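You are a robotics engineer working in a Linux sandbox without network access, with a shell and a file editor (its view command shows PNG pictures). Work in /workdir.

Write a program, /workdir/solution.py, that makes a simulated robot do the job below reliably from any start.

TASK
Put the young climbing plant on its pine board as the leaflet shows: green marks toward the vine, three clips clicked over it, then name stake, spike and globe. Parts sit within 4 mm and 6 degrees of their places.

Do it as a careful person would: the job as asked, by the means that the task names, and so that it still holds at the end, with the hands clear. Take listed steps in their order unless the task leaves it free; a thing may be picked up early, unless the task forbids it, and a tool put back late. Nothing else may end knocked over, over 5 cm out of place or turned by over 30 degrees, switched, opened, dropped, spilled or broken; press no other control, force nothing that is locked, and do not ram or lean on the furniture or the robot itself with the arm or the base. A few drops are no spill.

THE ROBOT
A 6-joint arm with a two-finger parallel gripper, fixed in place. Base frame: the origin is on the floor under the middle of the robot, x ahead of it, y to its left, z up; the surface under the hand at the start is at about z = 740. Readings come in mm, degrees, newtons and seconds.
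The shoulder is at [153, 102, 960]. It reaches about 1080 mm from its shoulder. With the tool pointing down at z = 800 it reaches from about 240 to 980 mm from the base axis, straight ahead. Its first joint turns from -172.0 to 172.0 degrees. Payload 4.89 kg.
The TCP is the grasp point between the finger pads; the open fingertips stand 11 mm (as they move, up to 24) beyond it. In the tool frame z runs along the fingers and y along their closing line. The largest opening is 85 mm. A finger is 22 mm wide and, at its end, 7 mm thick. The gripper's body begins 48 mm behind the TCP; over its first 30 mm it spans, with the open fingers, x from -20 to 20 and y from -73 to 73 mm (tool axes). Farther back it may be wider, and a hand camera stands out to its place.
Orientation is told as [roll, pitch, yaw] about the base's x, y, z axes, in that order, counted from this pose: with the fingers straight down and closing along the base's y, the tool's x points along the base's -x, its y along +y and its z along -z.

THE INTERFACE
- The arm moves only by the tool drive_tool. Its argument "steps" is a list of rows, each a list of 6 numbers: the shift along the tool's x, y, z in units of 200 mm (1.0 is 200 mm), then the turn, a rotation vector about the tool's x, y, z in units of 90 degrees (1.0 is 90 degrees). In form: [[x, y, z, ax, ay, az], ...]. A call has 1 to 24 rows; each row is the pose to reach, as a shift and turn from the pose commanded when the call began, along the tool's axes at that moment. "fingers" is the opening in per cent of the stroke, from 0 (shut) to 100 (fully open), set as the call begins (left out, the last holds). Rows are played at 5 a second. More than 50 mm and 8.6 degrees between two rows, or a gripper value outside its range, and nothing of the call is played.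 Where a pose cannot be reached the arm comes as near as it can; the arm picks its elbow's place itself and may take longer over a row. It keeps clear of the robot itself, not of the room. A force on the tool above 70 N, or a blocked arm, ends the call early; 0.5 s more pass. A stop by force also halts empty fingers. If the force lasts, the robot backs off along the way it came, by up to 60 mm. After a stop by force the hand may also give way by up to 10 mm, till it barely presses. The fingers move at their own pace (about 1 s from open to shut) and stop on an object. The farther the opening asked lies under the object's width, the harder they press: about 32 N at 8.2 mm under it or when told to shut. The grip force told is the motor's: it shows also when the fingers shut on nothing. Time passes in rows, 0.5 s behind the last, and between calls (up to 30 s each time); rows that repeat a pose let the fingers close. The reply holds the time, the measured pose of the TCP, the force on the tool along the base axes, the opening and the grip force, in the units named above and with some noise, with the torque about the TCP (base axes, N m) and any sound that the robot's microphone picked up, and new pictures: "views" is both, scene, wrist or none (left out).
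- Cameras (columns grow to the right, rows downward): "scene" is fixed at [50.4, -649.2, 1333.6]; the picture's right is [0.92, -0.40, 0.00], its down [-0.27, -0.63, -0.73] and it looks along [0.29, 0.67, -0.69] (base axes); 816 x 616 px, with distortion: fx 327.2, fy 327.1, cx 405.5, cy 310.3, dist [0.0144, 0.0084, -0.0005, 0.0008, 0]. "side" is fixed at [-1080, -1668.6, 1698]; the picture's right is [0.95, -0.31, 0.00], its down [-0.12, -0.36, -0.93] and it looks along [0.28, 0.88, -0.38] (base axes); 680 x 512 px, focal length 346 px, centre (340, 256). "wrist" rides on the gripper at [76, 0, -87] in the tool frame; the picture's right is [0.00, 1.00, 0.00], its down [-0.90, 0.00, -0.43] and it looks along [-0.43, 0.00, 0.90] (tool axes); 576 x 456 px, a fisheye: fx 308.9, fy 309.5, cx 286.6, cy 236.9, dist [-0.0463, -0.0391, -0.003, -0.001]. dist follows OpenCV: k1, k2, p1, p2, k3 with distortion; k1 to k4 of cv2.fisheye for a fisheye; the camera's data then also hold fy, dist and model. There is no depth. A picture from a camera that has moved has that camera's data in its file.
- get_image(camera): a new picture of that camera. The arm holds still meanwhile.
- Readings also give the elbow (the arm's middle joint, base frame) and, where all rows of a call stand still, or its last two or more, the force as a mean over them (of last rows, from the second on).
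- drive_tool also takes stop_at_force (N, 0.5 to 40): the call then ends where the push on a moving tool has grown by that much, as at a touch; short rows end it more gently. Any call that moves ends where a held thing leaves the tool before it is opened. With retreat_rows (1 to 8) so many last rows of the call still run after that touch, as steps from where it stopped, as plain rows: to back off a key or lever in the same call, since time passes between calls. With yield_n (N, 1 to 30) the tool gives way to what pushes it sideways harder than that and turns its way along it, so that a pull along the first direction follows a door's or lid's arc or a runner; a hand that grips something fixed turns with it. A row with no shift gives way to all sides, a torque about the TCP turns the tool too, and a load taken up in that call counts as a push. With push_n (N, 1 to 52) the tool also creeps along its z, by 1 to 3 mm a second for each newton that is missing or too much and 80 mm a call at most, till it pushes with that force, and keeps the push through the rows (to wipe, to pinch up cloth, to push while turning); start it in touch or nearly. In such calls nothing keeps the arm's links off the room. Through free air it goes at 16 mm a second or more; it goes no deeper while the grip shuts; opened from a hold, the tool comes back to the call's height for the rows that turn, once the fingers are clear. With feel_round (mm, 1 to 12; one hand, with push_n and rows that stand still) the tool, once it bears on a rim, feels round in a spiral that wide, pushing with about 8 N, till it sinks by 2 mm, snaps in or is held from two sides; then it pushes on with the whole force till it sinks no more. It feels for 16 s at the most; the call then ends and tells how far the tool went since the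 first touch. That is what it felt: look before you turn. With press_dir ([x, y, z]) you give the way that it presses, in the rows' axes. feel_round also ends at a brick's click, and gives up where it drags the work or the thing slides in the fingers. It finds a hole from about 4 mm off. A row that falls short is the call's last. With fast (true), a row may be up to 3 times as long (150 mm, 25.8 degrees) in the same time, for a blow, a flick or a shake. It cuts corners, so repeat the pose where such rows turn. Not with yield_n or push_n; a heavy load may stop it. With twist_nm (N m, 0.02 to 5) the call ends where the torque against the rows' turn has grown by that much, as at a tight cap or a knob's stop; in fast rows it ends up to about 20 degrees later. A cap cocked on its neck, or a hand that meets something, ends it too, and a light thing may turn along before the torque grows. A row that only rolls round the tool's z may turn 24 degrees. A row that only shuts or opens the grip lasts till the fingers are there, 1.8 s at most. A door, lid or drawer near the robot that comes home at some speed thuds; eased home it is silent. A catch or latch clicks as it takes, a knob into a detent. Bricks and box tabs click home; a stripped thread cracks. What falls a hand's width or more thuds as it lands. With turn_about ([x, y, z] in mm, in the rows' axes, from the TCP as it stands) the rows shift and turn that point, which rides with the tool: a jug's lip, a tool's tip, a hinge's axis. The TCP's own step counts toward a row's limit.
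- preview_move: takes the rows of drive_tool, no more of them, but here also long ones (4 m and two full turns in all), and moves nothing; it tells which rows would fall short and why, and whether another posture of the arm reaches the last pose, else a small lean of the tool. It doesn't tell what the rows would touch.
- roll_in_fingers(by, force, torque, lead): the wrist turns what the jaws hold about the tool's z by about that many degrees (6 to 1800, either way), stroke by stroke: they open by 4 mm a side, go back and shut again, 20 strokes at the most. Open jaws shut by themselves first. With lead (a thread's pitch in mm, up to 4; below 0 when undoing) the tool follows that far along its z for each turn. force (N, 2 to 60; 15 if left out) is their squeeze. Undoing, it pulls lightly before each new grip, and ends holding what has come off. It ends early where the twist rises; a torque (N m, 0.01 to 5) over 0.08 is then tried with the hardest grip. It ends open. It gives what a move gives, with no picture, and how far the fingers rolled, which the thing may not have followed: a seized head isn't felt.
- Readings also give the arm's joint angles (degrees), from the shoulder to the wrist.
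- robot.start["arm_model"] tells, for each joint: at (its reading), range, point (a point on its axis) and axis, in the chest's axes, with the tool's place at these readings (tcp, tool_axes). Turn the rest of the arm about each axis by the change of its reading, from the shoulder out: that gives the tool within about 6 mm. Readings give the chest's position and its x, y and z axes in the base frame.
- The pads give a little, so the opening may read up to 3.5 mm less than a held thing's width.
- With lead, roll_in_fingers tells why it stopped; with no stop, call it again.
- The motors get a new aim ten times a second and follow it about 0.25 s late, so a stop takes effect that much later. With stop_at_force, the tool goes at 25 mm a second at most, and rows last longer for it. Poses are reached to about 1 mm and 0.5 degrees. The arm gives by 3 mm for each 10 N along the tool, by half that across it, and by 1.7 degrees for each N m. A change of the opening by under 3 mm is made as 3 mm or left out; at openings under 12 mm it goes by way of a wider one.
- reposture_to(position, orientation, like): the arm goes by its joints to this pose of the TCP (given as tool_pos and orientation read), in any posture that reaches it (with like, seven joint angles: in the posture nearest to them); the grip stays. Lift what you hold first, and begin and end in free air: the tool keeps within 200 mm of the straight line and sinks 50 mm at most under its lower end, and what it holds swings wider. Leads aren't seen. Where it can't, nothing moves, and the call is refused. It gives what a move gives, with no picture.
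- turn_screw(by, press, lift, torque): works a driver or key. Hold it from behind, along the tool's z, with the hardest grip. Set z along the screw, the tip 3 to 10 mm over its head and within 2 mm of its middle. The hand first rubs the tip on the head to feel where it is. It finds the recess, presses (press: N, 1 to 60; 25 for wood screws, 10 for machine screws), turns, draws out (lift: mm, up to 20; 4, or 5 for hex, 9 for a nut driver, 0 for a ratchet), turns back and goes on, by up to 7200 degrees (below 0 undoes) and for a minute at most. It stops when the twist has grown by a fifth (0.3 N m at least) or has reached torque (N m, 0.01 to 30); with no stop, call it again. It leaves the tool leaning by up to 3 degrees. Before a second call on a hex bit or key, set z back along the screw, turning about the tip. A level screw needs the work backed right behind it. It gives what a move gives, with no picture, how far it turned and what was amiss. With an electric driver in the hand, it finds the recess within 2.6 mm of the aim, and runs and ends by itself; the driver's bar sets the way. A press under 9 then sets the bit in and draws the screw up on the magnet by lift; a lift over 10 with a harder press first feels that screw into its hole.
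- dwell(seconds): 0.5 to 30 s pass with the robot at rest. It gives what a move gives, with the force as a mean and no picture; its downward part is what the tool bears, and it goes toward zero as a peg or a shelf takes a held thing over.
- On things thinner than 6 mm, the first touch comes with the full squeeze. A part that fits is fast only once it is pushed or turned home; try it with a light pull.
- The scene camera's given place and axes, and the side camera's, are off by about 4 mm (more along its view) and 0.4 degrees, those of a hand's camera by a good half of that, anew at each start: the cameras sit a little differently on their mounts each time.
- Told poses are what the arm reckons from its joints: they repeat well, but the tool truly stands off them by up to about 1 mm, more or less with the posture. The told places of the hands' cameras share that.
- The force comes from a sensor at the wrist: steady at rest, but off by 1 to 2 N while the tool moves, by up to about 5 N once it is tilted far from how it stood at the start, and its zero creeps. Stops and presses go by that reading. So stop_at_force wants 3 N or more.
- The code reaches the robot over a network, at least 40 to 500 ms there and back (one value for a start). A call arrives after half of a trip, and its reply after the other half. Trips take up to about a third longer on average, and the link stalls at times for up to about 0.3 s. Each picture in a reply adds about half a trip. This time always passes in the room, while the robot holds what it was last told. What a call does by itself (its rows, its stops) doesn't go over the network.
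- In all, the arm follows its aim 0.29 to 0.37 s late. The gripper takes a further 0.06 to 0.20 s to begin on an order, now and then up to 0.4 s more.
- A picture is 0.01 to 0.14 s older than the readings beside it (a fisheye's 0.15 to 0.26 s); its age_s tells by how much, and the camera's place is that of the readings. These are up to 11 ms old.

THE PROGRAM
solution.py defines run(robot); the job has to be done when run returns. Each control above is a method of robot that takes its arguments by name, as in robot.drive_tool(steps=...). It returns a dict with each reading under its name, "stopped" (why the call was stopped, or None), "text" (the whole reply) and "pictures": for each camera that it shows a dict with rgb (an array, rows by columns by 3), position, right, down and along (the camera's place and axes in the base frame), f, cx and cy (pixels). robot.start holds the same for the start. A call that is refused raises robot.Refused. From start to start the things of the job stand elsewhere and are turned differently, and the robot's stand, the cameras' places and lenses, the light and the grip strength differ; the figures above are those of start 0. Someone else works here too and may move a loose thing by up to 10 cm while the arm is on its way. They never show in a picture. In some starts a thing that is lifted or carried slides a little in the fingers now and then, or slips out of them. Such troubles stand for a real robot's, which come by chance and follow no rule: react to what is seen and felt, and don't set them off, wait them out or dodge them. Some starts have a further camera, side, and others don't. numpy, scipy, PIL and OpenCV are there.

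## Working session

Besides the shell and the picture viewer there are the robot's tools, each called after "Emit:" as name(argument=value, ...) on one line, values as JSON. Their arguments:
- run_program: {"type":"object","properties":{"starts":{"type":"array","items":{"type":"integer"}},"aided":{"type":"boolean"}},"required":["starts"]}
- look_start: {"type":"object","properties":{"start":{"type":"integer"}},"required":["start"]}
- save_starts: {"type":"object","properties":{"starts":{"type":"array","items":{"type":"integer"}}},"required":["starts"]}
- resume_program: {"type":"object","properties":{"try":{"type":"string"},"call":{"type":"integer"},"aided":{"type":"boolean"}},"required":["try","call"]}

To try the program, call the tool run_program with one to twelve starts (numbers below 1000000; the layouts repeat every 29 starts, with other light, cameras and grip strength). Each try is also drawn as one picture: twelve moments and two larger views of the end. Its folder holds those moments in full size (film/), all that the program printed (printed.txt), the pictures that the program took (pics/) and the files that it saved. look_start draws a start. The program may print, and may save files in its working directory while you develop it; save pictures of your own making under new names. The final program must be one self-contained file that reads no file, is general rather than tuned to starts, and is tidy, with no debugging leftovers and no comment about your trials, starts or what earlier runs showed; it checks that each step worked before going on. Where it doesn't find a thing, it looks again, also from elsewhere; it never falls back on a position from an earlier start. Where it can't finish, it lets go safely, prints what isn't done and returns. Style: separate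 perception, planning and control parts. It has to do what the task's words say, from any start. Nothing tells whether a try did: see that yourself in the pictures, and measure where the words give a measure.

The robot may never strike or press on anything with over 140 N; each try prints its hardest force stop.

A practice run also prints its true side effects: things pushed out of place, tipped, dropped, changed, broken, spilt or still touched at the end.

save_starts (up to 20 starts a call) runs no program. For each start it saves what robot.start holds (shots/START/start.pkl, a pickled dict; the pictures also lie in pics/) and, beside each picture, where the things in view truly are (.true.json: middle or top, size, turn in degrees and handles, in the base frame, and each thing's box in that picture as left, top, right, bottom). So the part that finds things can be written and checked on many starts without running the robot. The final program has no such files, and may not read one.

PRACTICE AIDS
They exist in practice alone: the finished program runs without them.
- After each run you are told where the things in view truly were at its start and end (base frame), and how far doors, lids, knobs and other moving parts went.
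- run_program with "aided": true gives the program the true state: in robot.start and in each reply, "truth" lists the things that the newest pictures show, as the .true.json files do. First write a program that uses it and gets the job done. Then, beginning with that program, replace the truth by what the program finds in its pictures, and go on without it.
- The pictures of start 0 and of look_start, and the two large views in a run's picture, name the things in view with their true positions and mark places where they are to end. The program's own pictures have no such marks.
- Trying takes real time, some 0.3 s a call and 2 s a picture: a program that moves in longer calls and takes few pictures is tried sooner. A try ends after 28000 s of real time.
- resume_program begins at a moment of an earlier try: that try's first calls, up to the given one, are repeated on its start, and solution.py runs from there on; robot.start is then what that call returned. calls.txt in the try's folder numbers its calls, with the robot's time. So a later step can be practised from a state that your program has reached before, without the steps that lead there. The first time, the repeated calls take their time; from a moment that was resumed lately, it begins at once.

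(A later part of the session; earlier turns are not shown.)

```bash
cd /workdir && cat src/10_geometry* src/20_parts*
```

```text
import copy
import functools
import itertools
import math

import cv2
import numpy as np
from scipy.spatial import ConvexHull, cKDTree
from scipy.spatial.transform import Rotation

# ======================================================================================
# Geometry (millimetres and degrees throughout)
# ======================================================================================

X, Y, Z = np.eye(3)
TOOL_DOWN = np.diag([-1.0, 1.0, -1.0])


def unit(v):
    v = np.asarray(v, float)
    return v / np.linalg.norm(v, axis=-1, keepdims=True)


def wrap(angle):
    return (angle + 180.0) % 360.0 - 180.0


def heading(yaw):
    return np.array([math.cos(math.radians(yaw)), math.sin(math.radians(yaw)), 0.0])


def bearing(v):
    return math.degrees(math.atan2(v[1], v[0]))


def flat(v):
    return float(math.hypot(v[0], v[1]))


def rot_x(angle):
    c, s = math.cos(math.radians(angle)), math.sin(math.radians(angle))
    return np.array([[1, 0, 0], [0, c, -s], [0, s, c]])


def rot_y(angle):
    c, s = math.cos(math.radians(angle)), math.sin(math.radians(angle))
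    return np.array([[c, 0, s], [0, 1, 0], [-s, 0, c]])


def rot_z(angle):
    c, s = math.cos(math.radians(angle)), math.sin(math.radians(angle))
    return np.array([[c, -s, 0], [s, c, 0], [0, 0, 1]])


def rot_vec(vector):
    return cv2.Rodrigues(np.radians(np.asarray(vector, float)))[0]


def vec_of(rotation):
    return Rotation.from_matrix(rotation).as_rotvec(degrees=True)


def tool_axes(yaw, lean=0.0, roll=0.0):
    """Fingers pointing down, leaned forward along yaw, then rolled about themselves."""
    return rot_z(yaw) @ rot_y(-lean) @ TOOL_DOWN @ rot_z(roll)


class Pose:
    """A rigid frame: origin p, axes as the columns of R."""

    def __init__(self, p=(0, 0, 0), R=None):
        self.p = np.array(p, float)
        self.R = np.eye(3) if R is None else np.array(R, float)

    @staticmethod
    def upright(x, y, z, yaw=0.0):
        return Pose((x, y, z), rot_z(yaw))

    def __matmul__(self, other):
        return Pose(self.p + self.R @ other.p, self.R @ other.R)

    def __call__(self, points):
        return np.asarray(points, float) @ self.R.T + self.p

    def local(self, points):
        return (np.asarray(points, float) - self.p) @ self.R

    def inverse(self):
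        return Pose(-self.R.T @ self.p, self.R.T)

    def shifted(self, by):
        return Pose(self.p + by, self.R)

    def backed(self, distance):
        """Drawn back along the frame's own z."""
        return self.shifted(-distance * self.R[:, 2])

    def nudged(self, six):
        """Shifted along and turned about the frame's own axes."""
        return self @ Pose(six[:3], rot_vec(six[3:]))

    def toward(self, other, share):
        turn = vec_of(self.R.T @ other.R)
        return Pose(self.p + share * (other.p - self.p), self.R @ rot_vec(share * turn))

    def gap_to(self, other):
        cosine = (np.trace(self.R.T @ other.R) - 1) / 2
        return float(np.linalg.norm(other.p - self.p)), math.degrees(math.acos(np.clip(cosine, -1, 1)))

    @property
    def yaw(self):
        return bearing(self.R[:, 0])

    @property
    def tilt(self):
        return math.degrees(math.acos(np.clip(self.R[2, 2], -1, 1)))


def spaced(corners, step):
    """Points along a polyline, at most `step` apart."""
    corners = np.asarray(corners, float)
    runs = [np.linspace(a, b, max(1, math.ceil(np.linalg.norm(b - a) / step)), endpoint=False)
            for a, b in zip(corners, corners[1:])]
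    return np.vstack(runs + [corners[-1:]])


def box_points(low, high, step):
    axes = [np.linspace(a, b, math.ceil((b - a) / step) + 1) for a, b in zip(low, high)]
    return np.stack(np.meshgrid(*axes), axis=-1).reshape(-1, 3)


def ring_points(radius, z, count, centre=(0, 0)):
    turn = np.linspace(0, 2 * np.pi, count, endpoint=False)
    return np.column_stack([centre[0] + radius * np.cos(turn), centre[1] + radius * np.sin(turn), np.full(count, float(z))])


def extruded(outline, low, high, axis=2):
    """The corners of a convex outline drawn out along an axis."""
    return np.vstack([np.insert(np.array(outline, float), axis, level, axis=1) for level in (low, high)])


def turned(profile, count=24):
    """The corners of a convex body of revolution about z, from (radius, z) pairs."""
    return np.vstack([ring_points(radius, z, count) for radius, z in profile])


def rod(a, b, radius):
    """The corners of a round rod."""
    along = unit(np.subtract(b, a))
    side = unit(np.cross(along, Y if abs(along[1]) < 0.8 else X))
    ring = ring_points(radius, 0, 10) @ np.array([side, np.cross(along, side), along])
    return np.vstack([ring + a, ring + b])


def skin(pieces, step):
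    """Points about `step` apart on the faces of convex pieces."""
    points = []
    for piece in pieces:
        for a, b, c in piece[ConvexHull(piece).simplices]:
            count = math.ceil(1.5 * max(np.linalg.norm(a - b), np.linalg.norm(a - c), np.linalg.norm(b - c)) / step)
            u, v = np.triu_indices(count + 1)
            points.append(a + np.outer(u, b - a) / count + np.outer(count - v, c - a) / count)
    points = np.vstack(list(pieces) + points)
    return points[np.unique(np.round(points / step), axis=0, return_index=True)[1]]


class Blob:
    """An obstacle: points that each stand for a small ball, grouped in cells for speed."""

    CELL = 30.0

    def __init__(self, points, radius):
        self.points = np.asarray(points, float)
        self.radius = np.broadcast_to(np.asarray(radius, float), len(self.points))
        self.centre = (self.points.min(axis=0) + self.points.max(axis=0)) / 2
        self.reach = np.linalg.norm(self.points - self.centre, axis=1).max() + self.radius.max()
        self.cell = np.unique(np.round(self.points / self.CELL), axis=0, return_inverse=True)[1].ravel()
        members = [self.cell == cell for cell in range(self.cell.max() + 1)]
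        self.hubs = np.array([self.points[member].mean(axis=0) for member in members])
        spans = np.linalg.norm(self.points - self.hubs[self.cell], axis=1) + self.radius
        self.spans = np.array([spans[member].max() for member in members])
        self.tree, self.frame = cKDTree(self.points), Pose()

    def placed(self, pose):
        other = copy.copy(self)
        other.points, other.centre, other.hubs = pose(self.points), pose(self.centre), pose(self.hubs)
        other.frame = pose @ self.frame
        return other

    def joined(self, other):
        return Blob(np.vstack([self.points, other.points]), np.r_[self.radius, other.radius])

    def distance(self, points):
        gap, index = self.tree.query(self.frame.local(points))
        return gap - self.radius[index]

    def least(self, distance, limit):
        """The least value of a distance function on this obstacle, or `limit` where that is lower."""
        near = (distance(self.hubs) - self.spans < limit)[self.cell]
        return min(limit, (distance(self.points[near]) - self.radius[near]).min()) if near.any() else limit


# ======================================================================================
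# The kit: shapes of its parts, and where each belongs
# ======================================================================================
# Mat: origin in the middle of its top, x away from the robot; it carries wooden holders.
# Pot: origin under its middle, x from the round hole toward the board's slot.
# Board: origin at its tip, z toward its top, green marks on the -x face.
# Plant: origin under the root plug, the vine on the +x side.
# Clip: origin in its middle, the tab on the -x side, the arms toward +x.
# Stake, spike, globe: origin at the tip, z up; the stake's plate faces -x.

MAT_TOP, MAT_THICK, MAT_HALF = 749.0, 9.0, (160.0, 420.0)
POT_RIM, POT_RADIUS, SOIL = 125.0, 77.0, 109.0
NOTCHES = (145.0, 215.0, 285.0)
BOARD_IN_POT = Pose((30, 0, 30))
PLANT_IN_POT = Pose((-16, 0, 62))
STAKE_IN_POT = Pose((-30, 47.2, 75))
SPIKE_IN_POT = Pose((-28.6, -47.2, 55))
GLOBE_IN_SPIKE = Pose((0, 0, 40))
STAKE_IN_HOLDER = Pose((-91, -350, 4))
CLIP_HOME = -13.0
CLIPS = ("clip 1", "clip 2", "clip 3")
PARTS = ("pot", "board", "plant") + CLIPS + ("stake", "spike", "globe")

VINE = [(10, 0, 50), (24.5, 0, 70), (35, 0, 84), (36.3, 0, 104), (36.3, 0, 200), (36, 0, 285)]
STALKS = [[(30, 0, 80), (31, 10, 91), (33, 22, 104), (34, 34, 114), (36, 48, 125)],
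          [(36, 0, 218), (36, 10, 226), (35, 21, 235), (33, 32, 240), (33, 44, 244)],
          [(36, 0, 285), (34, 6, 297), (32, 13, 305), (31, 21, 312)],
          [(30, 0, 80), (31, -10, 91), (32, -20, 101), (36, -30, 109), (41, -41, 116)],
          [(36, 0, 148), (35, -10, 158), (34, -21, 170), (33, -32, 179), (34, -49, 190)],
          [(36, 0, 285), (35, -8, 291), (34, -18, 299), (33, -27, 304), (32, -40, 308)]]
# Each leaf: base, tip, reach of its upper half, reach of its lower half, bow of its midrib.
LEAVES = [[(36, 48, 127), (19, 120, 78), (-3, 16, 22), (-25.5, -14, -17), (2, 0, 3)],
          [(33, 44, 244), (19, 127, 181), (-6, 20, 25), (-31.5, -16, -17.5), (2, 0, 6)],
          [(30.5, 21.5, 312.5), (22, 67.5, 335), (-1, -6.5, 13.5), (-15, 3.5, -11.5), (0, -4.5, 0)],
          [(41, -40, 117.5), (36, -109, 79), (-2, -14.5, 22.5), (-25, 7, -15), (2, -1, 5)],
          [(34.5, -49.5, 191), (23, -128, 140), (-6, -13, 26), (-31, 15, -22), (2.5, 0, 5)],
          [(32, -40, 308), (20, -117, 260), (-2, -14.5, 26.5), (-28, 15.5, -18), (0, 0, 4.5)]]


def kind_of(name):
    return name.split()[0]


def leaf_lines(leaf, count=11):
    """The midrib and the two edges of a leaf."""
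    base, tip, upper, lower, bow = np.array(leaf, float)
    s = np.linspace(0, 1, count)[:, None]
    width = np.abs(np.sin(np.pi * s ** 0.8)) ** 0.9
    midrib = base + s * (tip - base) + 4 * s * (1 - s) * bow
    return midrib, midrib + width * upper, midrib + width * lower


def leaf_points(leaf):
    midrib, upper, lower = leaf_lines(leaf, 19)
    return np.vstack([spaced(rib, 6.0) for rib in zip(upper, midrib, lower)])


def board_pieces():
    levels = [(0, 7), (16, 15)]
    for notch in NOTCHES:
        levels += [(notch - 8.75, 15), (notch - 8.75, 13), (notch + 8.75, 13), (notch + 8.75, 15)]
    levels += [(400, 15)]
    pieces = []
    for low, high in zip(levels, levels[1:]):
        if high[0] > low[0]:
            cuts = spaced([low, high], 32.0)
            pieces += [extruded([(-u, a), (u, a), (v, b), (-v, b)], -6, 6, 0) for (a, u), (b, v) in zip(cuts, cuts[1:])]
    return pieces


def clip_pieces():
    half = [[(-7, 6), (-7, 12), (-2.5, 16.6), (-0.5, 16.6), (-0.5, 9.3), (-3.5, 6)],
            [(-0.5, 9.3), (-0.5, 16.6), (6.3, 16.6), (6.3, 9.3)],
            [(6.3, 13.3), (6.3, 16.6), (21, 16.6), (21, 13.3)]]
    outlines = [[(-21, -6), (-21, 6), (-3.5, 6), (-3.5, -6)]] + half + [np.array(outline) * (1, -1) for outline in half]
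    return [extruded(outline, -7, 7) for outline in outlines]


def leaf_pieces(leaf):
    midrib, upper, lower = leaf_lines(leaf, 7)
    return [np.vstack([midrib, edge, midrib + (0.3, 0, 0.3)]) for edge in (upper, lower)]


def pot_walls():
    profile = [(75, 0, SOIL), (76, 0, SOIL), (72.5, 0, POT_RIM - 2), (72.5, 0, POT_RIM), (POT_RADIUS, 0, POT_RIM)]
    ribs = [np.array(profile) @ rot_z(yaw).T for yaw in range(0, 361, 15)]
    return [turned([(60, 0), (72, SOIL)])] + [np.vstack(pair) for pair in zip(ribs, ribs[1:])]


def patch(x, y, half_x, half_y, z, height=0.05):
    """A flat rectangle, such as the mouth of a slot, or a block."""
    return extruded([(x + u * half_x, y + v * half_y) for u in (-1, 1) for v in (-1, 1)], z, z + height)


def disc(x, y, radius, z):
    return turned([(radius, z), (radius, z + 0.05)], 24 + int(radius) // 2) + (x, y, 0)


def coloured(colour, pieces):
    return [(colour, piece) for piece in pieces]


PLUG = turned([(20, 0), (25.8, 51)], 36)
BALL = turned([(24 * math.sin(a), 72 - 24 * math.cos(a)) for a in np.radians(np.arange(7.5, 180, 15))])
MARKS = [extruded([(u * 12, notch + v * 5.75) for u in (-1, 1) for v in (-1, 1)], -6.05, -6, 0)
         for notch in NOTCHES]
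HOLES = [patch(30.1, 0, 6.7, 15.7, SOIL), disc(-16.1, 0, 26.5, SOIL),
         patch(-30, 47.2, 3.75, 7.75, SOIL), disc(-28.6, -47.2, 12.65, SOIL)]
HOLDERS = [patch(-110, 90, 24, 6, 0, 12), patch(-110, 330, 24, 6, 0, 12), patch(-91, -350, 12, 17, 0, 22),
           turned([(31.5, 0), (31.5, 20)]) + (31, 251, 0), turned([(17, 0), (17, 34)]) + (40, -190, 0),
           turned([(14.5, 0), (14.5, 30)]) + (40, -291, 0)]
PIECES = {
    "holders": coloured("wood", HOLDERS),
    "open pads": coloured("dark", [patch(0, side * 43.6, 11, 0.72, -24.9, 37) for side in (-1, 1)]),
    "mat": [("grey", patch(0, 0, *MAT_HALF, -0.05))],
    "pot": coloured("hole", HOLES) + [("soil", disc(0, 0, 73.5, SOIL))] + coloured("wall", pot_walls()),
    "board": coloured("pale", board_pieces()) + coloured("green", MARKS),
    "plant": ([("dark", PLUG)] + coloured("green", [rod(a, b, 2.8) for a, b in zip(VINE, VINE[1:])])
              + coloured("leaf", [piece for leaf in LEAVES for piece in leaf_pieces(leaf)])),
    "clip": coloured("green", clip_pieces()),
    "stake": coloured("pale", [extruded([(-2, 0), (2, 0), (6, 5), (6, 60), (-6, 60), (-6, 5)], -1, 1, 0),
                               extruded([(-23, 60), (23, 60), (23, 88), (-23, 88)], -1, 1, 0)]),
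    "spike": coloured("clay", [turned([(4, 0), (11.2, 54)]), turned([(14.8, 54), (14.8, 78)])]),
    "globe": coloured("blue", [turned([(4.5, 0), (6.3, 3), (6.5, 50)]), BALL]),
}

BLOBS = {name: Blob(skin([piece for _, piece in PIECES[name]], 4.5), 0.5) for name in ("clip", "stake", "spike", "globe")}
BLOBS["board"] = Blob(skin(board_pieces(), 7.0), 1.0)
BLOBS["pot"] = (Blob(skin([turned([(60, 0), (72, SOIL)])], 11.0), 1.0)
                .joined(Blob(turned([(74, POT_RIM - 9), (75, POT_RIM - 2)], 80), 2.0)))
BLOBS["plant"] = (Blob(skin([PLUG], 7.0), 0.5).joined(Blob(spaced(VINE, 4.0), 3.2))
                  .joined(Blob(np.vstack([spaced(stalk, 4.0) for stalk in STALKS]), 2.0))
                  .joined(Blob(np.vstack([leaf_points(leaf) for leaf in LEAVES]), 0.0)))
HOLDER_BLOBS = [Blob(skin([holder], 6.0), 1.0) for holder in HOLDERS]
```

```bash
cd /workdir && cat src/40_arm.py src/45_world.py
```

```text
# ======================================================================================
# Planning: the arm's kinematics and the hand's shape
# ======================================================================================

class Kinematics:
    """Closed-form kinematics of the arm in its elbow-up posture."""

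    UPPER, FORE, SIDE, WRIST, TOOL = 425.0, 392.1, 134.0, 100.0, 242.1
    LOW = np.array([-160.0, -80.0, 9.0, -55.0, 10.0, -170.0])
    HIGH = np.array([160.0, 100.0, 157.0, 268.0, 162.0, 170.0])
    RADII = np.array([85.0, 65.0, 50.0, 46.0, 46.0, 45.0])

    def __init__(self, start):
        self.hub = np.array(start["chest position"], float) + start["arm_model"]["point"][0]

    def joints(self, pose):
        """The joint angles for a pose of the TCP, or None where it is out of reach."""
        along = pose.R[:, 2]
        wrist = pose.p - self.TOOL * along - self.hub
        if flat(wrist) < self.SIDE + 40:
            return None
        q1 = bearing(wrist) - math.degrees(math.asin(self.SIDE / flat(wrist)))
        out, left = heading(q1), heading(q1 + 90)
        q5 = math.degrees(math.acos(np.clip(along @ left, -1, 1)))
        pitch = math.atan2(-(along @ out), -along[2])
        r = wrist @ out - self.WRIST * math.cos(pitch)
        h = wrist[2] + self.WRIST * math.sin(pitch)
        cosine = (r * r + h * h - self.UPPER ** 2 - self.FORE ** 2) / (2 * self.UPPER * self.FORE)
        if abs(cosine) > 1:
            return None
        q3 = math.acos(cosine)
        q2 = math.atan2(r, h) - math.atan2(self.FORE * math.sin(q3), self.UPPER + self.FORE * cosine)
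        pivot = out * math.cos(pitch) - Z * math.sin(pitch)
        q6 = math.atan2(pose.R[:, 1] @ pivot, -(pose.R[:, 0] @ pivot))
        q = np.array([q1, math.degrees(q2), math.degrees(q3), math.degrees(q2 + q3 - pitch), q5, math.degrees(q6)])
        return q if np.all(q >= self.LOW) and np.all(q <= self.HIGH) else None

    def _chain(self, q):
        out, left = heading(q[0]), heading(q[0] + 90)
        q2, q3, q4, q5 = np.radians(q[1:5])
        elbow = self.hub + self.UPPER * (out * math.sin(q2) + Z * math.cos(q2))
        fore = elbow + self.FORE * (out * math.sin(q2 + q3) + Z * math.cos(q2 + q3))
        pitch = q2 + q3 - q4
        pivot = out * math.cos(pitch) - Z * math.sin(pitch)
        along = -math.sin(q5) * (out * math.sin(pitch) + Z * math.cos(pitch)) + math.cos(q5) * left
        return left, elbow, fore, pivot, along, fore + self.SIDE * left + self.WRIST * pivot

    def pose(self, q):
        _, _, _, pivot, along, wrist = self._chain(q)
        side = pivot[[1, 2, 0]] * along[[2, 0, 1]] - pivot[[2, 0, 1]] * along[[1, 2, 0]]
        return Pose(wrist + self.TOOL * along, np.array([-pivot, side, along]).T @ rot_z(q[5]))

    def links(self, q):
        """Capsules round the links: base, upper arm, forearm and the three of the wrist."""
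        left, elbow, fore, pivot, along, wrist = self._chain(q)
        knuckle = fore + self.SIDE * left
        return Capsules([(self.hub - 260 * Z, self.hub + 20 * Z), (self.hub + 138 * left, elbow + 138 * left),
                         (elbow + 7 * left, fore + 7 * left), (fore - 15 * left, knuckle),
                         (knuckle - 25 * pivot, wrist), (wrist - 25 * along, wrist + 75 * along)], self.RADII)


class Capsules:
    """Line segments, each with a radius."""

    def __init__(self, ends, radii):
        self.ends, self.radii = np.array(ends), radii
        self.starts, self.runs = self.ends[:, 0], self.ends[:, 1] - self.ends[:, 0]
        self.squares = np.sum(self.runs ** 2, axis=1)

    def gaps(self, points):
        """How far each point lies outside each capsule."""
        along = points @ self.runs.T - np.sum(self.starts * self.runs, axis=1)
        share = np.minimum(np.maximum(along / self.squares, 0), 1)
        direct = np.sum(points ** 2, axis=1)[:, None] - 2 * points @ self.starts.T + np.sum(self.starts ** 2, axis=1)
        return np.sqrt(np.abs(direct - share * (2 * along - share * self.squares))) - self.radii


class Prism:
    """A convex outline in a plane of the tool frame, drawn out to both sides of that plane."""

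    def __init__(self, outline, across, half):
        outline = cv2.convexHull(np.array(outline, np.float32))[:, 0].astype(float)
        plane = [axis for axis in range(3) if axis != across]
        edges = np.roll(outline, -1, axis=0) - outline
        normals = unit(np.column_stack([edges[:, 1], -edges[:, 0]]))
        self.normals = np.zeros((len(outline), 3))
        self.normals[:, plane] = normals
        self.offsets = np.sum(normals * outline, axis=1)
        self.across, self.half = across, half
        self.corners = np.zeros((2, len(outline), 3))
        self.corners[:, :, plane] = outline
        self.corners[:, :, across] = [[-half], [half]]
        self.corners = self.corners.reshape(-1, 3)


def round_bar(a, b, radius):
    """The outline of a flat link with round ends."""
    turn = np.radians(np.arange(0, 360, 45) + 22.5)
    ring = 1.04 * radius * np.column_stack([np.cos(turn), np.sin(turn)])
    return np.vstack([ring + a, ring + b])


class Hand:
    """The gripper and its camera as convex pieces in the tool frame, for one opening."""

    _known = {}

    def __init__(self, opening):
        half = opening / 2
        swing = math.asin((half - 5.7) / 57.5)
        self.tip = self.tip_at(opening)
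        knuckle = np.array([half + 7.5, self.tip - 44.5])
        outer = knuckle + (18.0, -6.5)
        drive = math.radians(39.8 - 7.4) - swing
        crank = np.array([30.6 + 31.8 * math.cos(drive), -83.5 + 31.8 * math.sin(drive)])
        pad = [(half, self.tip), (half + 8, self.tip), (half + 14, self.tip - 7),
               (half + 14, self.tip - 38), (half, self.tip - 38)]
        finger = [(np.vstack([round_bar(knuckle, outer, 6.5), [(half + 8, self.tip - 16), (half + 14, self.tip - 16)]]), 13.5),
                  (round_bar(knuckle, (13.2, -77.5), 6.5), 19.5),
                  (round_bar(outer, crank, 7.0), 13.5),
                  (round_bar(crank, (30.6, -83.5), 7.0), 9.0)]
        self.pads = [Prism(np.array(pad) * (side, 1), 0, 11.0) for side in (-1, 1)]
        self.rest = [Prism(outline * (side, 1), 0, width) for outline, width in finger for side in (-1, 1)]
        self.rest += [Prism([(-20, -50), (20, -50), (43, -78), (43, -100), (-43, -100), (-43, -78)], 0, 20.0),
                      Prism([(-20, -72), (20, -72), (38, -100), (38, -150), (-38, -150), (-38, -100)], 1, 27.0),
                      Prism([(-20, -72), (20, -72), (38, -100), (38, -150), (-38, -150), (-38, -100)], 0, 27.0),
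                      Prism([(-57, -79), (-28, -79), (-28, -126), (-57, -126)], 1, 20.0),
                      Prism([(64, -95), (89, -81), (100, -104), (75, -118)], 1, 16.0),
                      Prism([(36, -117), (72, -101), (76, -111), (36, -128)], 1, 7.0)]
        self.camera = self.rest[-2]
        pieces = self.pads + self.rest
        self.normals = np.vstack([piece.normals for piece in pieces])
        self.offsets = np.concatenate([piece.offsets for piece in pieces])
        self.first = np.cumsum([0] + [len(piece.offsets) for piece in pieces[:-1]])
        self.across, self.halves = [piece.across for piece in pieces], np.array([piece.half for piece in pieces])
        self.pad_corners = np.vstack([piece.corners for piece in self.pads])
        self.corners = np.vstack([piece.corners for piece in pieces])
        self.tips = skin([piece.corners for piece in self.pads], 5.0)
        self.in_view = [piece.corners for piece in self.pads + self.rest[:-2]]

    def shape(self):
        return Shape(coloured("hand", self.in_view))

    @staticmethod
    def tip_at(opening):
        """How far the fingertips stand beyond the TCP."""
        return -33.2 + math.sqrt(57.5 ** 2 - (opening / 2 - 5.7) ** 2)

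    @classmethod
    def at(cls, opening):
        key = int(round(np.clip(opening, 0, 85)))
        if key not in cls._known:
            cls._known[key] = cls(key)
        return cls._known[key]

    def distance(self, points):
        """How far points lie outside the hand, never overrated."""
        beside = np.maximum.reduceat(self.normals @ points.T - self.offsets[:, None], self.first)
        above = np.abs(points.T[self.across]) - self.halves[:, None]
        return np.where((beside > 0) & (above > 0), np.sqrt(beside ** 2 + above ** 2), np.maximum(beside, above)).min(axis=0)


# ======================================================================================
# Planning: obstacles and paths
# ======================================================================================

STAND = (Blob(box_points((-95, -215, 780), (135, 120, 780), 25.0), 22.0)
         .joined(Blob(spaced([(-88, -177, 800), (-88, -177, 1540)], 25.0), 32.0))
         .joined(Blob(box_points((-60, -230, 1530), (20, -150, 1530), 40.0), 70.0)))
BLIND_FLOOR = 1110.0
UNSEEN_FLOORS = {"plant": BLIND_FLOOR, "pot": 890.0, "globe": 855.0, "spike": 840.0}


class Planner:
    """Knows the obstacles, measures the room round the arm and finds paths."""

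    FAR = 60.0

    def __init__(self, kinematics):
        self.kin = kinematics
        self.things = {"stand": STAND}
        self.floor = BLIND_FLOOR
        self.mat = None
        self.load = None
        self.random = np.random.default_rng(0)

    def learn(self, scene):
        """Takes its obstacles and its load from the scene; keeps high while a tall part is unaccounted for."""
        self.mat = scene.mat
        self.things = {name: BLOBS[kind_of(name)].placed(pose) for name, pose in scene.poses.items()}
        self.things["stand"] = STAND
        if scene.mat is not None:
            self.things.update({f"holder {k}": blob.placed(scene.mat) for k, blob in enumerate(HOLDER_BLOBS)})
        self.load = scene.held and BLOBS[kind_of(scene.held)].placed(scene.hold)
        known = set(scene.poses) | {scene.held}
        self.floor = max([MAT_TOP] + [floor for name, floor in UNSEEN_FLOORS.items() if name not in known])

    def supposing(self, load=None, **things):
        """A planner with another load, and with things added or, where given as None, taken away."""
        other = copy.copy(self)
        other.load = load
        other.things = {name: blob for name, blob in {**self.things, **things}.items() if blob is not None}
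        return other

    def room(self, pose, opening, ignore=(), q=None, plenty=FAR):
        """The least gap, up to `plenty`, between arm, hand or load and the rest; hand and load may touch what is ignored."""
        q = self.kin.joints(pose) if q is None else q
        if q is None:
            return -math.inf
        hand, links = Hand.at(opening), self.kin.links(q)
        corners = pose(hand.corners)
        load = self.load and self.load.placed(pose)
        least = min(self._room_from_self(links, corners, load, plenty),
                    (links.ends[2:, :, 2].min(axis=1) - links.radii[2:]).min() - self.floor,
                    self._room_from_back(links.ends[2:].reshape(-1, 3)) - 50,
                    self._room_from_back(np.vstack([corners, load.points]) if load else corners))
        if "floor" not in ignore:
            least = min(least, corners[len(hand.pad_corners):, 2].min() - self.floor, self._height(pose(hand.tips)),
                        self._height(load.points) if load else least)
        middle = pose((15, 0, -70))
        centres = np.array([thing.centre for thing in self.things.values()])
        reaches = np.array([thing.reach for thing in self.things.values()])
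        from_arm = links.gaps(centres)[:, 1:].min(axis=1) - reaches
        from_hand = np.linalg.norm(centres - middle, axis=1) - reaches - 115
        from_load = np.linalg.norm(centres - load.centre, axis=1) - reaches - load.reach if load else reaches + self.FAR
        for (name, thing), *bounds in zip(self.things.items(), from_arm, from_hand, from_load):
            if bounds[0] < least:
                least = thing.least(lambda points: links.gaps(points)[:, 1:].min(axis=1), least)
            if bounds[1] < least and name not in ignore:
                least = thing.least(lambda points: hand.distance(pose.local(points)), least)
            if bounds[2] < least and name not in ignore:
                least = load.least(thing.distance, least)
        return least

    def _height(self, points):
        """How far the lowest of some points is above the mat, or above the bench beside it."""
        if self.floor > MAT_TOP or points[:, 2].min() > MAT_TOP + self.FAR:
            return points[:, 2].min() - self.floor
        local = self.mat.local(points)
        return (local[:, 2] + np.clip((np.abs(local[:, :2]) - MAT_HALF).max(axis=1) - 2, 0, MAT_THICK)).min()

    def _room_from_back(self, points):
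        """The gap to the strip behind the mat, where the leaflet stands, and to the wall and its shelf."""
        if self.mat is None:
            return math.inf
        depth, _, height = self.mat.local(points).T
        leaflet = np.maximum(0.81 * (200 - depth) + 0.58 * height, height - 280)
        shelf = np.maximum(250 - depth, 700 - height)
        return min(leaflet.min(), shelf.min(), 440 - depth.max())

    @staticmethod
    def _room_from_self(links, corners, load, plenty):
        """The gap from hand, wrist and load to the base and the long links."""
        gaps = [links.gaps(corners)[:, :3].min(), links.gaps(links.ends[4:].reshape(-1, 3))[:, :2].min() - 46]
        if load:
            gaps.append(load.least(lambda points: links.gaps(points)[:, :5].min(axis=1), plenty))
        return min(min(gaps) + 10, plenty)

    def room_along(self, poses, opening, ignore=(), enough=-math.inf):
        """The least room on straight lines through the poses; gives up once it is under `enough`."""
        least = self.FAR
        for a, b in zip(poses, poses[1:]):
            shift, turn = a.gap_to(b)
            count = max(1, math.ceil(shift / 6), math.ceil(turn / 3))
            for k in range(count + 1):
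                least = self.room(a.toward(b, k / count), opening, ignore, plenty=least)
                if least < enough:
                    return least
        return least

    def path(self, start, goal, opening, margin=22.0):
        """Poses from start to goal that keep clear of everything, each with its room, or None."""
        qa, qb = self.kin.joints(start), self.kin.joints(goal)
        if qa is None or qb is None:
            return None
        ends = [(pose, self.room(pose, opening)) for pose in (start, goal)]

        def clear(q):
            pose = self.kin.pose(q)
            wanted = min([margin] + [0.8 * room - 1 + 0.1 * np.linalg.norm(pose.p - end.p) for end, room in ends])
            return pose.R[2, 2] < 0.3 and self.room(pose, opening, q=q, plenty=wanted) >= wanted

        def free(a, b):
            count = self._steps(a, b, 14.0)
            order = sorted(range(1, count + 1), key=lambda k: -(k & -k))
            return all(clear(a + (b - a) * k / count) for k in order)

        corners = [qa, qb] if free(qa, qb) else self._detour(qa, qb, clear, free)
        if corners is None:
            return None
        dense = []
        for a, b in zip(corners, corners[1:]):
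            count = self._steps(a, b, 5.0)
            dense += [a + (b - a) * k / count for k in range(1, count + 1)]
        return self._paced(start, dense, opening)

    def _steps(self, a, b, length):
        sweep = np.abs(b - a) @ (13.0, 12.0, 9.0, 5.0, 4.5, 2.0)
        shift, turn = self.kin.pose(a).gap_to(self.kin.pose(b))
        return max(1, math.ceil(max(0.35 * sweep, shift + 2.5 * turn) / length))

    def _detour(self, qa, qb, clear, free):
        """Grows a tree from each end till they meet, then cuts corners."""
        trees = [[(qa, None)], [(qb, None)]]
        weights = np.array([3.0, 3.0, 2.0, 1.0, 1.0, 0.5])

        def trace(tree, index):
            return [] if index is None else trace(tree, tree[index][1]) + [tree[index][0]]

        for attempt in range(1500):
            spread = np.array([12.0, 14.0, 16.0, 20.0, 20.0, 20.0]) * (0.4 + attempt / 250)
            side = attempt % 2
            share = self.random.random() ** 2
            q = qa + (qb - qa) * (1 - share if side else share) + spread * self.random.normal(size=6)
            if np.any(q < self.kin.LOW) or np.any(q > self.kin.HIGH) or not clear(q):
                continue
            links = []
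            for tree in trees:
                nearest = sorted(range(len(tree)), key=lambda k: np.linalg.norm((tree[k][0] - q) * weights))
                links.append(next((k for k in nearest[:2] if free(tree[k][0], q)), None))
            if None not in links:
                corners = trace(trees[0], links[0]) + [q] + trace(trees[1], links[1])[::-1]
                return self._shortened(corners, free)
            for tree, link in zip(trees, links):
                if link is not None:
                    tree.append((q, link))
        return None

    @staticmethod
    def _shortened(corners, free):
        for _ in range(3):
            k = 1
            while k < len(corners) - 1:
                before, after = corners[k - 1], corners[k + 1]
                pulled = 0.6 * corners[k] + 0.2 * (before + after)
                if free(before, after):
                    del corners[k]
                    continue
                if free(before, pulled) and free(pulled, after):
                    corners[k] = pulled
                k += 1
        return corners

    def _paced(self, start, dense, opening):
        """Thins a dense path out to rows: long ones in the open, short ones near things."""
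        rows, last, previous, pace = [], start, None, 1.0
        for k, q in enumerate(dense):
            pose = self.kin.pose(q)
            if k % 3 == 0:
                pace = max(self.room(pose, opening, q=q, plenty=45) / 45, 0.3)
            shift, turn = last.gap_to(pose)
            if previous is not None and (shift > 45 * pace or turn > 8 * pace):
                rows.append(previous)
                last = previous
            previous = pose
        return rows + [previous]
```

```bash
cd /workdir && cat src/50_plans.py src/60_control.py
```

```text
# ======================================================================================
# Planning: grasps, ways into the pot, and viewpoints
# ======================================================================================

CAMERA_PLACE, CAMERA_AIM = np.array([76.0, 0.0, -87.0]), unit([-0.43, 0.0, 0.903])


class Grasp:
    """The tool's pose in a part's frame, the openings that go with it, and where the approach begins."""

    def __init__(self, point, over, axes, width, spread, shut=0.0, approach=None):
        self.pose = Pose(point, axes).backed(Hand.tip_at(width) - over)
        self.width, self.spread, self.shut = width, spread, shut
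        self.standoff = self.pose.backed(62) if approach is None else self.pose.shifted(approach)


def stake_grasp(yaw, lean):
    """The stake by the edges of its plate."""
    width = 46 * math.cos(math.radians(yaw))
    return Grasp((0, 0, 77), 7, tool_axes(yaw, lean), width, 59, width - 6)


def tab_grasp(lean, roll=0.0):
    """The clip by its tab, the pads as deep as the bench and the clip's shoulders allow."""
    sine, cosine = math.sin(math.radians(abs(lean))), math.cos(math.radians(lean))
    height = -5.7 + 11 * sine
    if lean > 0:
        back = min(11 * cosine, (7 - height) * cosine / sine)
    else:
        back = 11 * cosine + 12.7 * sine / cosine
    return Grasp((-7.8 - back, 0, height), 0, tool_axes(0, lean, roll), 12.0, 26)


def shoulder_grasp(lean, roll, bank):
    """The clip across its arms."""
    height = -5.0 + 11 * math.sin(math.radians(abs(lean))) + 20 * math.sin(math.radians(abs(bank)))
    return Grasp((5, 0, height), 0, rot_x(bank) @ tool_axes(0, lean, roll), 33.2, 46, 27)


GRASPS = {
    "board": [Grasp((depth, 0, level), over, tool_axes(0, 45), 29.9, 50, approach=approach)
              for depth, level, over in ((0, 170, 9.5), (0, 185, 9.5), (-2.5, 175, 0)) for approach in (None, (-55, 0, 0))],
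    "plant": [Grasp((22, 0, 66.5), 5.2, tool_axes(0, lean), 6.0, 24, approach=approach)
              for approach in ((-60, 0, 40), (-38, 0, 30)) for lean in (45, 38, 30)],
    "clip": [tab_grasp(lean) for lean in (45, 38, 52, 30)],
    "stake": [stake_grasp(yaw, lean) for yaw in (0, 10, -10) for lean in (55, 45, 65)],
    "spike": [Grasp((0, 0, 72), over, tool_axes(0, lean), 29.4, 48, 24) for over in (7, 4) for lean in (45, 35)],
    "globe": [Grasp((0, 0, 72), 10, tool_axes(0, lean), 47.6, 66, 43) for lean in (62, 70, 52)],
}
# Grasps that only serve to move a clip to a place where it can be taken properly.
SHIFTING_GRASPS = ([shoulder_grasp(lean, roll, 0) for lean in (0, 20, -20) for roll in (0, 180)]
                   + [tab_grasp(lean, roll) for lean in (0, 20, -20, 35) for roll in (0, 180)]
                   + [shoulder_grasp(lean, roll, bank) for bank in (0, 12, -12) for lean in (40, -40, 0) for roll in (0, 180)])
ROUND = ("spike", "globe")
# How else a part may be taken to stand: round ones turned at will, the stake tipped within the play of its holder.
STANCES = {name: [Pose(R=rot_z(spin)) for spin in range(0, 360, 15)] for name in ROUND}
STANCES["stake"] = [Pose((0, 0, 12), rot_x(bank)) @ Pose((0, 0, -12)) for bank in (0, -6, 6)]


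def at(x, y, z, pitch=0.0):
    return Pose((x, y, z), rot_y(pitch))


def slanted(x, y, yaw):
    """A clip's pose beside its seat, from where the tip of its left arm is on the board."""
    return Pose((x - CLIP_HOME, y, 0), rot_z(yaw)) @ Pose((-21, 13.3, 0))


class Entry:
    """A part's way to its seat, as poses in the seat's frame, and the hand's way out."""

    def __init__(self, outside, inside, release, retreat=None, push=4.5):
        self.outside, self.inside, self.release, self.retreat, self.push = outside, inside, release, retreat, push

    def way_out(self, tool, seat):
        return tool.backed(62) if self.retreat is None else tool.shifted(seat.R @ self.retreat)


ENTRIES = {
    "board": Entry([at(0, 0, 125), at(0, 0, 88)], [at(0, 0, 70), at(0, 0, -4)], 50),
    "plant": Entry([at(-50, 0, 85), at(-2, 0, 58)], [at(-1, 0, 15), at(0, 0, -3)], 20),
    "clip": Entry([slanted(-48, -13.3, 0), slanted(-20, -13.3, 0)],
                  [slanted(*step) for step in ((-12, -15.5, 12), (-3.2, -15.5, 12), (-3.2, -11.5, 12), (-3.2, -11.5, 6),
                                               (-3.2, -11.8, 0), (0, -13.3, 0), (6.7, -13.3, 0), (10, -13.3, 0))],
                  26, (-45, 0, 0)),
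    "stake": Entry([at(-35, 0, 62), at(0, 0, 59), at(0, 0, 40)], [at(0, 0, 26), at(-1.6, 0, 12, -1.6), at(-1.6, 0, -4, -2.0)], 53),
    "spike": Entry([at(-35, 0, 82), at(0, 0, 79), at(0, 0, 60)], [at(0, 0, 40), at(0, 0, 13)], 38),
    "globe": Entry([at(-45, 0, 73), at(-25, 0, 46, -12), at(0, 0, 43, -12)], [at(1, 0, 30, -10), at(0, 0, 24), at(0, 0, -4)], 56),
}
STOWING = Entry([at(-30, 0, 65), at(0, 0, 42)], [at(0, 0, 20), at(0, 0, -8)], 58)
HOLDER_SEATS = {"spike": Pose((40, -190, 4)), "globe": Pose((40, -291, 4))}


class Pinch:
    """The tool's pose, in a clip's frame, in which the fingers span the clip's tab and the board's back."""

    def __init__(self, offset, axes, width, standoff):
        self.pose, self.width = Pose(np.add(offset, (-21, 0, 0)), tool_axes(*axes)), width
        self.spread, self.standoff = width + 10, self.pose.backed(standoff)


PINCHES = {"clip 1": Pinch((30.2, 7.2, 6.3), (-124, 56.5, -33.5), 52.2, 80),
           "clip 2": Pinch((29.3, 7.8, 0.8), (-116, 91, 22), 53.4, 55),
           "clip 3": Pinch((30.2, 2.9, 3.2), (-127.5, 73, -26), 53.8, 80)}


def seat_of(name, poses):
    """Where a part belongs, given the pot and what is in it so far."""
    pot = poses["pot"]
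    if name in CLIPS:
        return poses["board"] @ Pose((CLIP_HOME, 0, NOTCHES[CLIPS.index(name)]))
    if name in ROUND:
        seat = Pose(poses["spike"](GLOBE_IN_SPIKE.p) if name == "globe" else pot(SPIKE_IN_POT.p), pot.R)
        return seat @ Pose(R=rot_z(-21))
    return pot @ {"board": BOARD_IN_POT, "plant": PLANT_IN_POT, "stake": STAKE_IN_POT}[name]


def misfit(name, poses):
    """How far a part is from its place, and by how much it is turned."""
    error = seat_of(name, poses).inverse() @ poses[name]
    return float(np.linalg.norm(error.p)), error.tilt if name in ROUND else Pose().gap_to(error)[1]


def pinch_pose(name, poses):
    """The tool's pose for squeezing a clip that sits loosely in its notch."""
    seat = seat_of(name, poses)
    tab = seat.local(poses[name]((-21, 0, 0))) + (21, 0, 0)
    return seat @ Pose(np.clip(tab, (-4, -1, -2), (0, 1, 1))) @ PINCHES[name].pose


def finished(pot):
    """The poses of all parts once the job is done."""
    poses = {"pot": pot}
    for name in PARTS[1:]:
        poses[name] = seat_of(name, poses)
    return poses


def entry_room(planner, name, seat, grasp):
    """The arm's room while it seats a part; the hand's place among the potted parts is known to be free."""
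    entry = ENTRIES[kind_of(name)]
    tools = [seat @ pose @ grasp.pose for pose in entry.outside + entry.inside[-1:]]
    tools.append(entry.way_out(tools[-1], seat))
    return min(planner.room(tool, entry.release, PARTS, plenty=25) for tool in tools)


def assembly_room(planner, pot):
    """The arm's least room over the whole job for a pose of the pot."""
    poses = finished(pot)
    built = planner.supposing(**{name: BLOBS[name].placed(poses[name]) for name in PARTS[:3]})
    least = math.inf
    for name in PARTS[1:]:
        least = min(least, entry_room(built, name, poses[name], GRASPS[kind_of(name)][0]))
        if name in PINCHES:
            pinch = PINCHES[name]
            least = min([least] + [built.room(poses[name] @ pose, pinch.spread, PARTS, plenty=25)
                                   for pose in (pinch.pose, pinch.standoff)])
        if least < 0:
            break
    return least


def best_pot_yaw(planner, pot):
    """The heading of the pot that lies deepest within those at which the whole job can be reached, and its merit."""
    yaws = bearing(pot.p) + np.arange(56, 132, 3.0)
    rooms = np.clip([assembly_room(planner, Pose.upright(*pot.p, yaw)) for yaw in yaws], -10, 25)
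    merit = np.convolve(np.pad(rooms, 3, constant_values=-10), np.array([1, 2, 3, 4, 3, 2, 1]) / 16, "valid")
    best = np.argmax(merit - np.abs(wrap(yaws - pot.yaw)) / 50)
    return float(yaws[best]), float(min(merit[best], rooms[best]))


def best_pot_pose(planner, pot):
    """A pose of the pot at which the whole job can be reached, shifted from the present one only where need be."""
    others = planner.supposing(BLOBS["pot"], pot=None)
    inward = heading(bearing(pot.p)) * np.sign(730 - flat(pot.p))
    best = (-math.inf, pot)
    for shift in [0 * Z] + [reach * rot_z(swing) @ inward for reach in (35, 70, 105) for swing in (0, 45, -45)]:
        way = [BLOBS["pot"].placed(pot.shifted(share * shift)).points for share in (0.5, 1)]
        on_mat = np.all(np.abs(planner.mat.local(pot.p + shift)[:2]) < np.subtract(MAT_HALF, 55))
        if not shift.any() or on_mat and min(thing.distance(np.vstack(way)).min() for thing in others.things.values()) > 6:
            yaw, merit = best_pot_yaw(planner, pot.shifted(shift))
            best = max(best, (merit, Pose.upright(*pot.p + shift, yaw)), key=lambda option: option[0])
            if merit > 5:
                break
    return best[1]


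RIM_SPREAD = 28.0


def rim_stroke(planner, pot, goal):
    """Tool poses that move the pot by its rim, as far toward a goal as one stroke can."""
    shift, turn = pot.gap_to(goal)
    count = max(2, math.ceil(turn / 4), math.ceil(shift / 6))
    stations = [pot.toward(goal, k / count) for k in range(count + 1)]
    best = ((1, 0), None)
    for side, first in itertools.product((90, -90), range(0, 360, 15)):
        grasp = Pose(R=rot_z(first)) @ Pose((75, 0, 136), tool_axes(side))
        stroke, least, roll = [], math.inf, None
        for k in range(count + 1):
            tool = stations[k] @ grasp
            q = planner.kin.joints(tool)
            if q is None or roll is not None and abs(q[5] - roll) > 30:
                break
            if k % 3 == 0 or k == count:
                room = min(planner.room(pose, RIM_SPREAD, ["pot"]) for pose in (tool, tool.backed(55)))
                if room < 20:
                    break
                least = min(least, room)
            stroke, roll = stroke + [tool], q[5]
        best = max(best, ((len(stroke), least), stroke), key=lambda option: option[0])
    return best[1]


def pick_room(planner, name, part, grasp, ignore=()):
    """The room while the hand closes in on a part and lifts it; the fingertips may come close to the bench."""
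    tool, others = part @ grasp.pose, planner.supposing(**{name: None})
    if any(others.room(tool, opening, ignore, plenty=1) < 0.2 for opening in (grasp.width, grasp.spread)):
        return -math.inf
    way = [part @ grasp.standoff, tool, tool.shifted(50 * Z)]
    camera = tool(Hand.at(grasp.spread).camera.corners)[:, 2].min() - MAT_TOP
    return min(camera, others.room_along(way, grasp.spread, ["floor", *ignore], enough=1.0))


def pick_options(planner, name, part, grasps, ignore=()):
    """Ways to take a part, best first: its stance, the grasp, and the room that they leave."""
    options = []
    for (rank, grasp), stance in itertools.product(enumerate(grasps), STANCES.get(name, [Pose()])):
        room = pick_room(planner, name, part @ stance, grasp, ignore)
        if room > 2.0:
            q = planner.kin.joints(part @ stance @ grasp.standoff)
            ease = min(np.minimum(q - planner.kin.LOW, planner.kin.HIGH - q).min(), 30)
            merit = min(room, 12) + ease / 15 - abs(q[5]) / 120 - 0.6 * rank - 0.4 * stance.tilt
            options.append((merit, stance, grasp, room))
    return [option[1:] for option in sorted(options, key=lambda option: -option[0])]


def blocker(planner, name, part, loose):
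    """A loose part without which this one could be taken."""
    grasps = GRASPS[kind_of(name)] + (SHIFTING_GRASPS if name in CLIPS else [])
    for other in sorted(loose, key=lambda other: np.linalg.norm(planner.things[other].centre - part.p))[:3]:
        if pick_options(planner.supposing(**{other: None}), name, part, grasps):
            return other
    return None


def free_spots(planner, name, hold):
    """Poses on the mat where a held clip can be laid down and then taken by its tab."""
    spots = planner.mat(box_points((-110, -370, 7), (110, 370, 7), 37.0))
    clear = np.min([thing.distance(spots) for thing in planner.things.values()], axis=0)
    empty = planner.supposing()
    for index in np.argsort(np.abs(np.hypot(*spots.T[:2]) - 600) / 8 - np.minimum(clear, 90)):
        for turn in (0, 30, -30, 60, -60, 90, -90):
            spot = Pose.upright(*spots[index], bearing(spots[index]) + turn)
            tool = spot @ hold.inverse()
            if (clear[index] > 45 and pick_room(empty, name, spot, GRASPS["clip"][0]) > 14
                    and min(empty.room(pose, 46, ["floor"]) for pose in (tool, tool.shifted(60 * Z), tool.backed(50))) > 14):
                yield spot


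def holder_seats(planner, name, hold):
    """Poses in which a held spike or globe can be stood in its holder."""
    empty = planner.supposing()
    seat = planner.mat @ HOLDER_SEATS[name]
    for turn in (0, 20, -20, 45, -45, 70, -70):
        spun = Pose.upright(*seat.p, bearing(seat.p) + turn)
        tools = [spun @ pose @ hold.inverse() for pose in STOWING.outside + [Pose()]]
        if empty.room_along(tools + [tools[-1].backed(62)], STOWING.release, enough=6) > 6:
            yield spun


def viewpoints(planner, target, distance, yaw, lean, opening):
    """Free tool poses from which the camera faces a point, the nearest to the wished one first."""
    changes = itertools.product((1.0, 1.2, 1.45, 1.8), (0, 20, -20, 45, -45), (0, 12, 24, 36, 50, -15))
    for scale, swing, tilt in sorted(changes, key=lambda c: 70 * (c[0] - 1) + 0.5 * abs(c[1]) + abs(c[2])):
        axes = tool_axes(yaw + swing, lean + tilt)
        pose = Pose(target - axes @ (scale * distance * CAMERA_AIM + CAMERA_PLACE), axes)
        if planner.room(pose, opening, plenty=21) > 20:
            yield pose


# ======================================================================================
# Control: moving the arm and the fingers
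# ======================================================================================

class Trouble(Exception):
    """A step did not work out."""


class Dropped(Trouble):
    """What the fingers held has left them."""


class Moved(Trouble):
    """The pot is no longer where it was."""


class Arm:
    """Drives the robot by poses in the base frame and keeps its latest readings."""

    def __init__(self, robot):
        self.robot = robot
        self.reply = robot.start
        self.aim = self.pose
        self.sounds = []
        self.held_width = None

    @property
    def pose(self):
        turn = Rotation.from_euler("xyz", self.reply["orientation"], degrees=True).as_matrix()
        return Pose(self.reply["tool_pos"], turn @ TOOL_DOWN)

    @property
    def opening(self):
        return float(self.reply["grip_width"])

    def _note(self, reply):
        self.reply = {**self.reply, **reply}
        self.sounds += [line[6:].strip() for line in reply["text"].splitlines() if line.startswith("heard:")]

    def _check_grip(self):
        if self.held_width is not None and self.opening < self.held_width - 3:
            self.held_width = None
            raise Dropped("it slipped out of the fingers")

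    def picture(self):
        self._note(self.robot.get_image(camera="wrist"))
        self._check_grip()
        return self.reply["pictures"]["wrist"]

    def play(self, poses, **options):
        """Plays poses as rows. False where the call was stopped or fell short."""
        for first in range(0, len(poses), 24):
            part = poses[first:first + 24]
            rows = [np.r_[self.aim.local(pose.p) / 200, vec_of(self.aim.R.T @ pose.R) / 90].tolist() for pose in part]
            self._note(self.robot.drive_tool(steps=rows, **options))
            shift, turn = self.pose.gap_to(part[-1])
            arrived = not self.reply["stopped"] and shift < 8 and turn < 4
            self.aim = part[-1] if arrived else self.pose
            self._check_grip()
            if not arrived:
                return False
        return True

    def line(self, goal, step=20.0, **options):
        """A straight move in rows of at most `step`."""
        shift, turn = self.aim.gap_to(goal)
        count = max(1, math.ceil(shift / step), math.ceil(turn / min(7.5, step / 2)))
        return self.play([self.aim.toward(goal, (k + 1) / count) for k in range(count)] + [goal], **options)

    def settle(self, goal, step=15.0):
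        """A straight move through free air that ends with the readings on the goal."""
        for _ in range(3):
            if not self.line(goal, step):
                raise Trouble("the arm was held up")
            self.aim = self.pose
            shift, turn = self.aim.gap_to(goal)
            if shift < 0.35 and turn < 0.2:
                break

    def grip(self, opening):
        self.play([self.aim] * 4, fingers=float(np.clip(opening / 0.85, 0, 100)))
        return self.opening

    def release(self, opening):
        self.held_width = None
        self.grip(opening)
```

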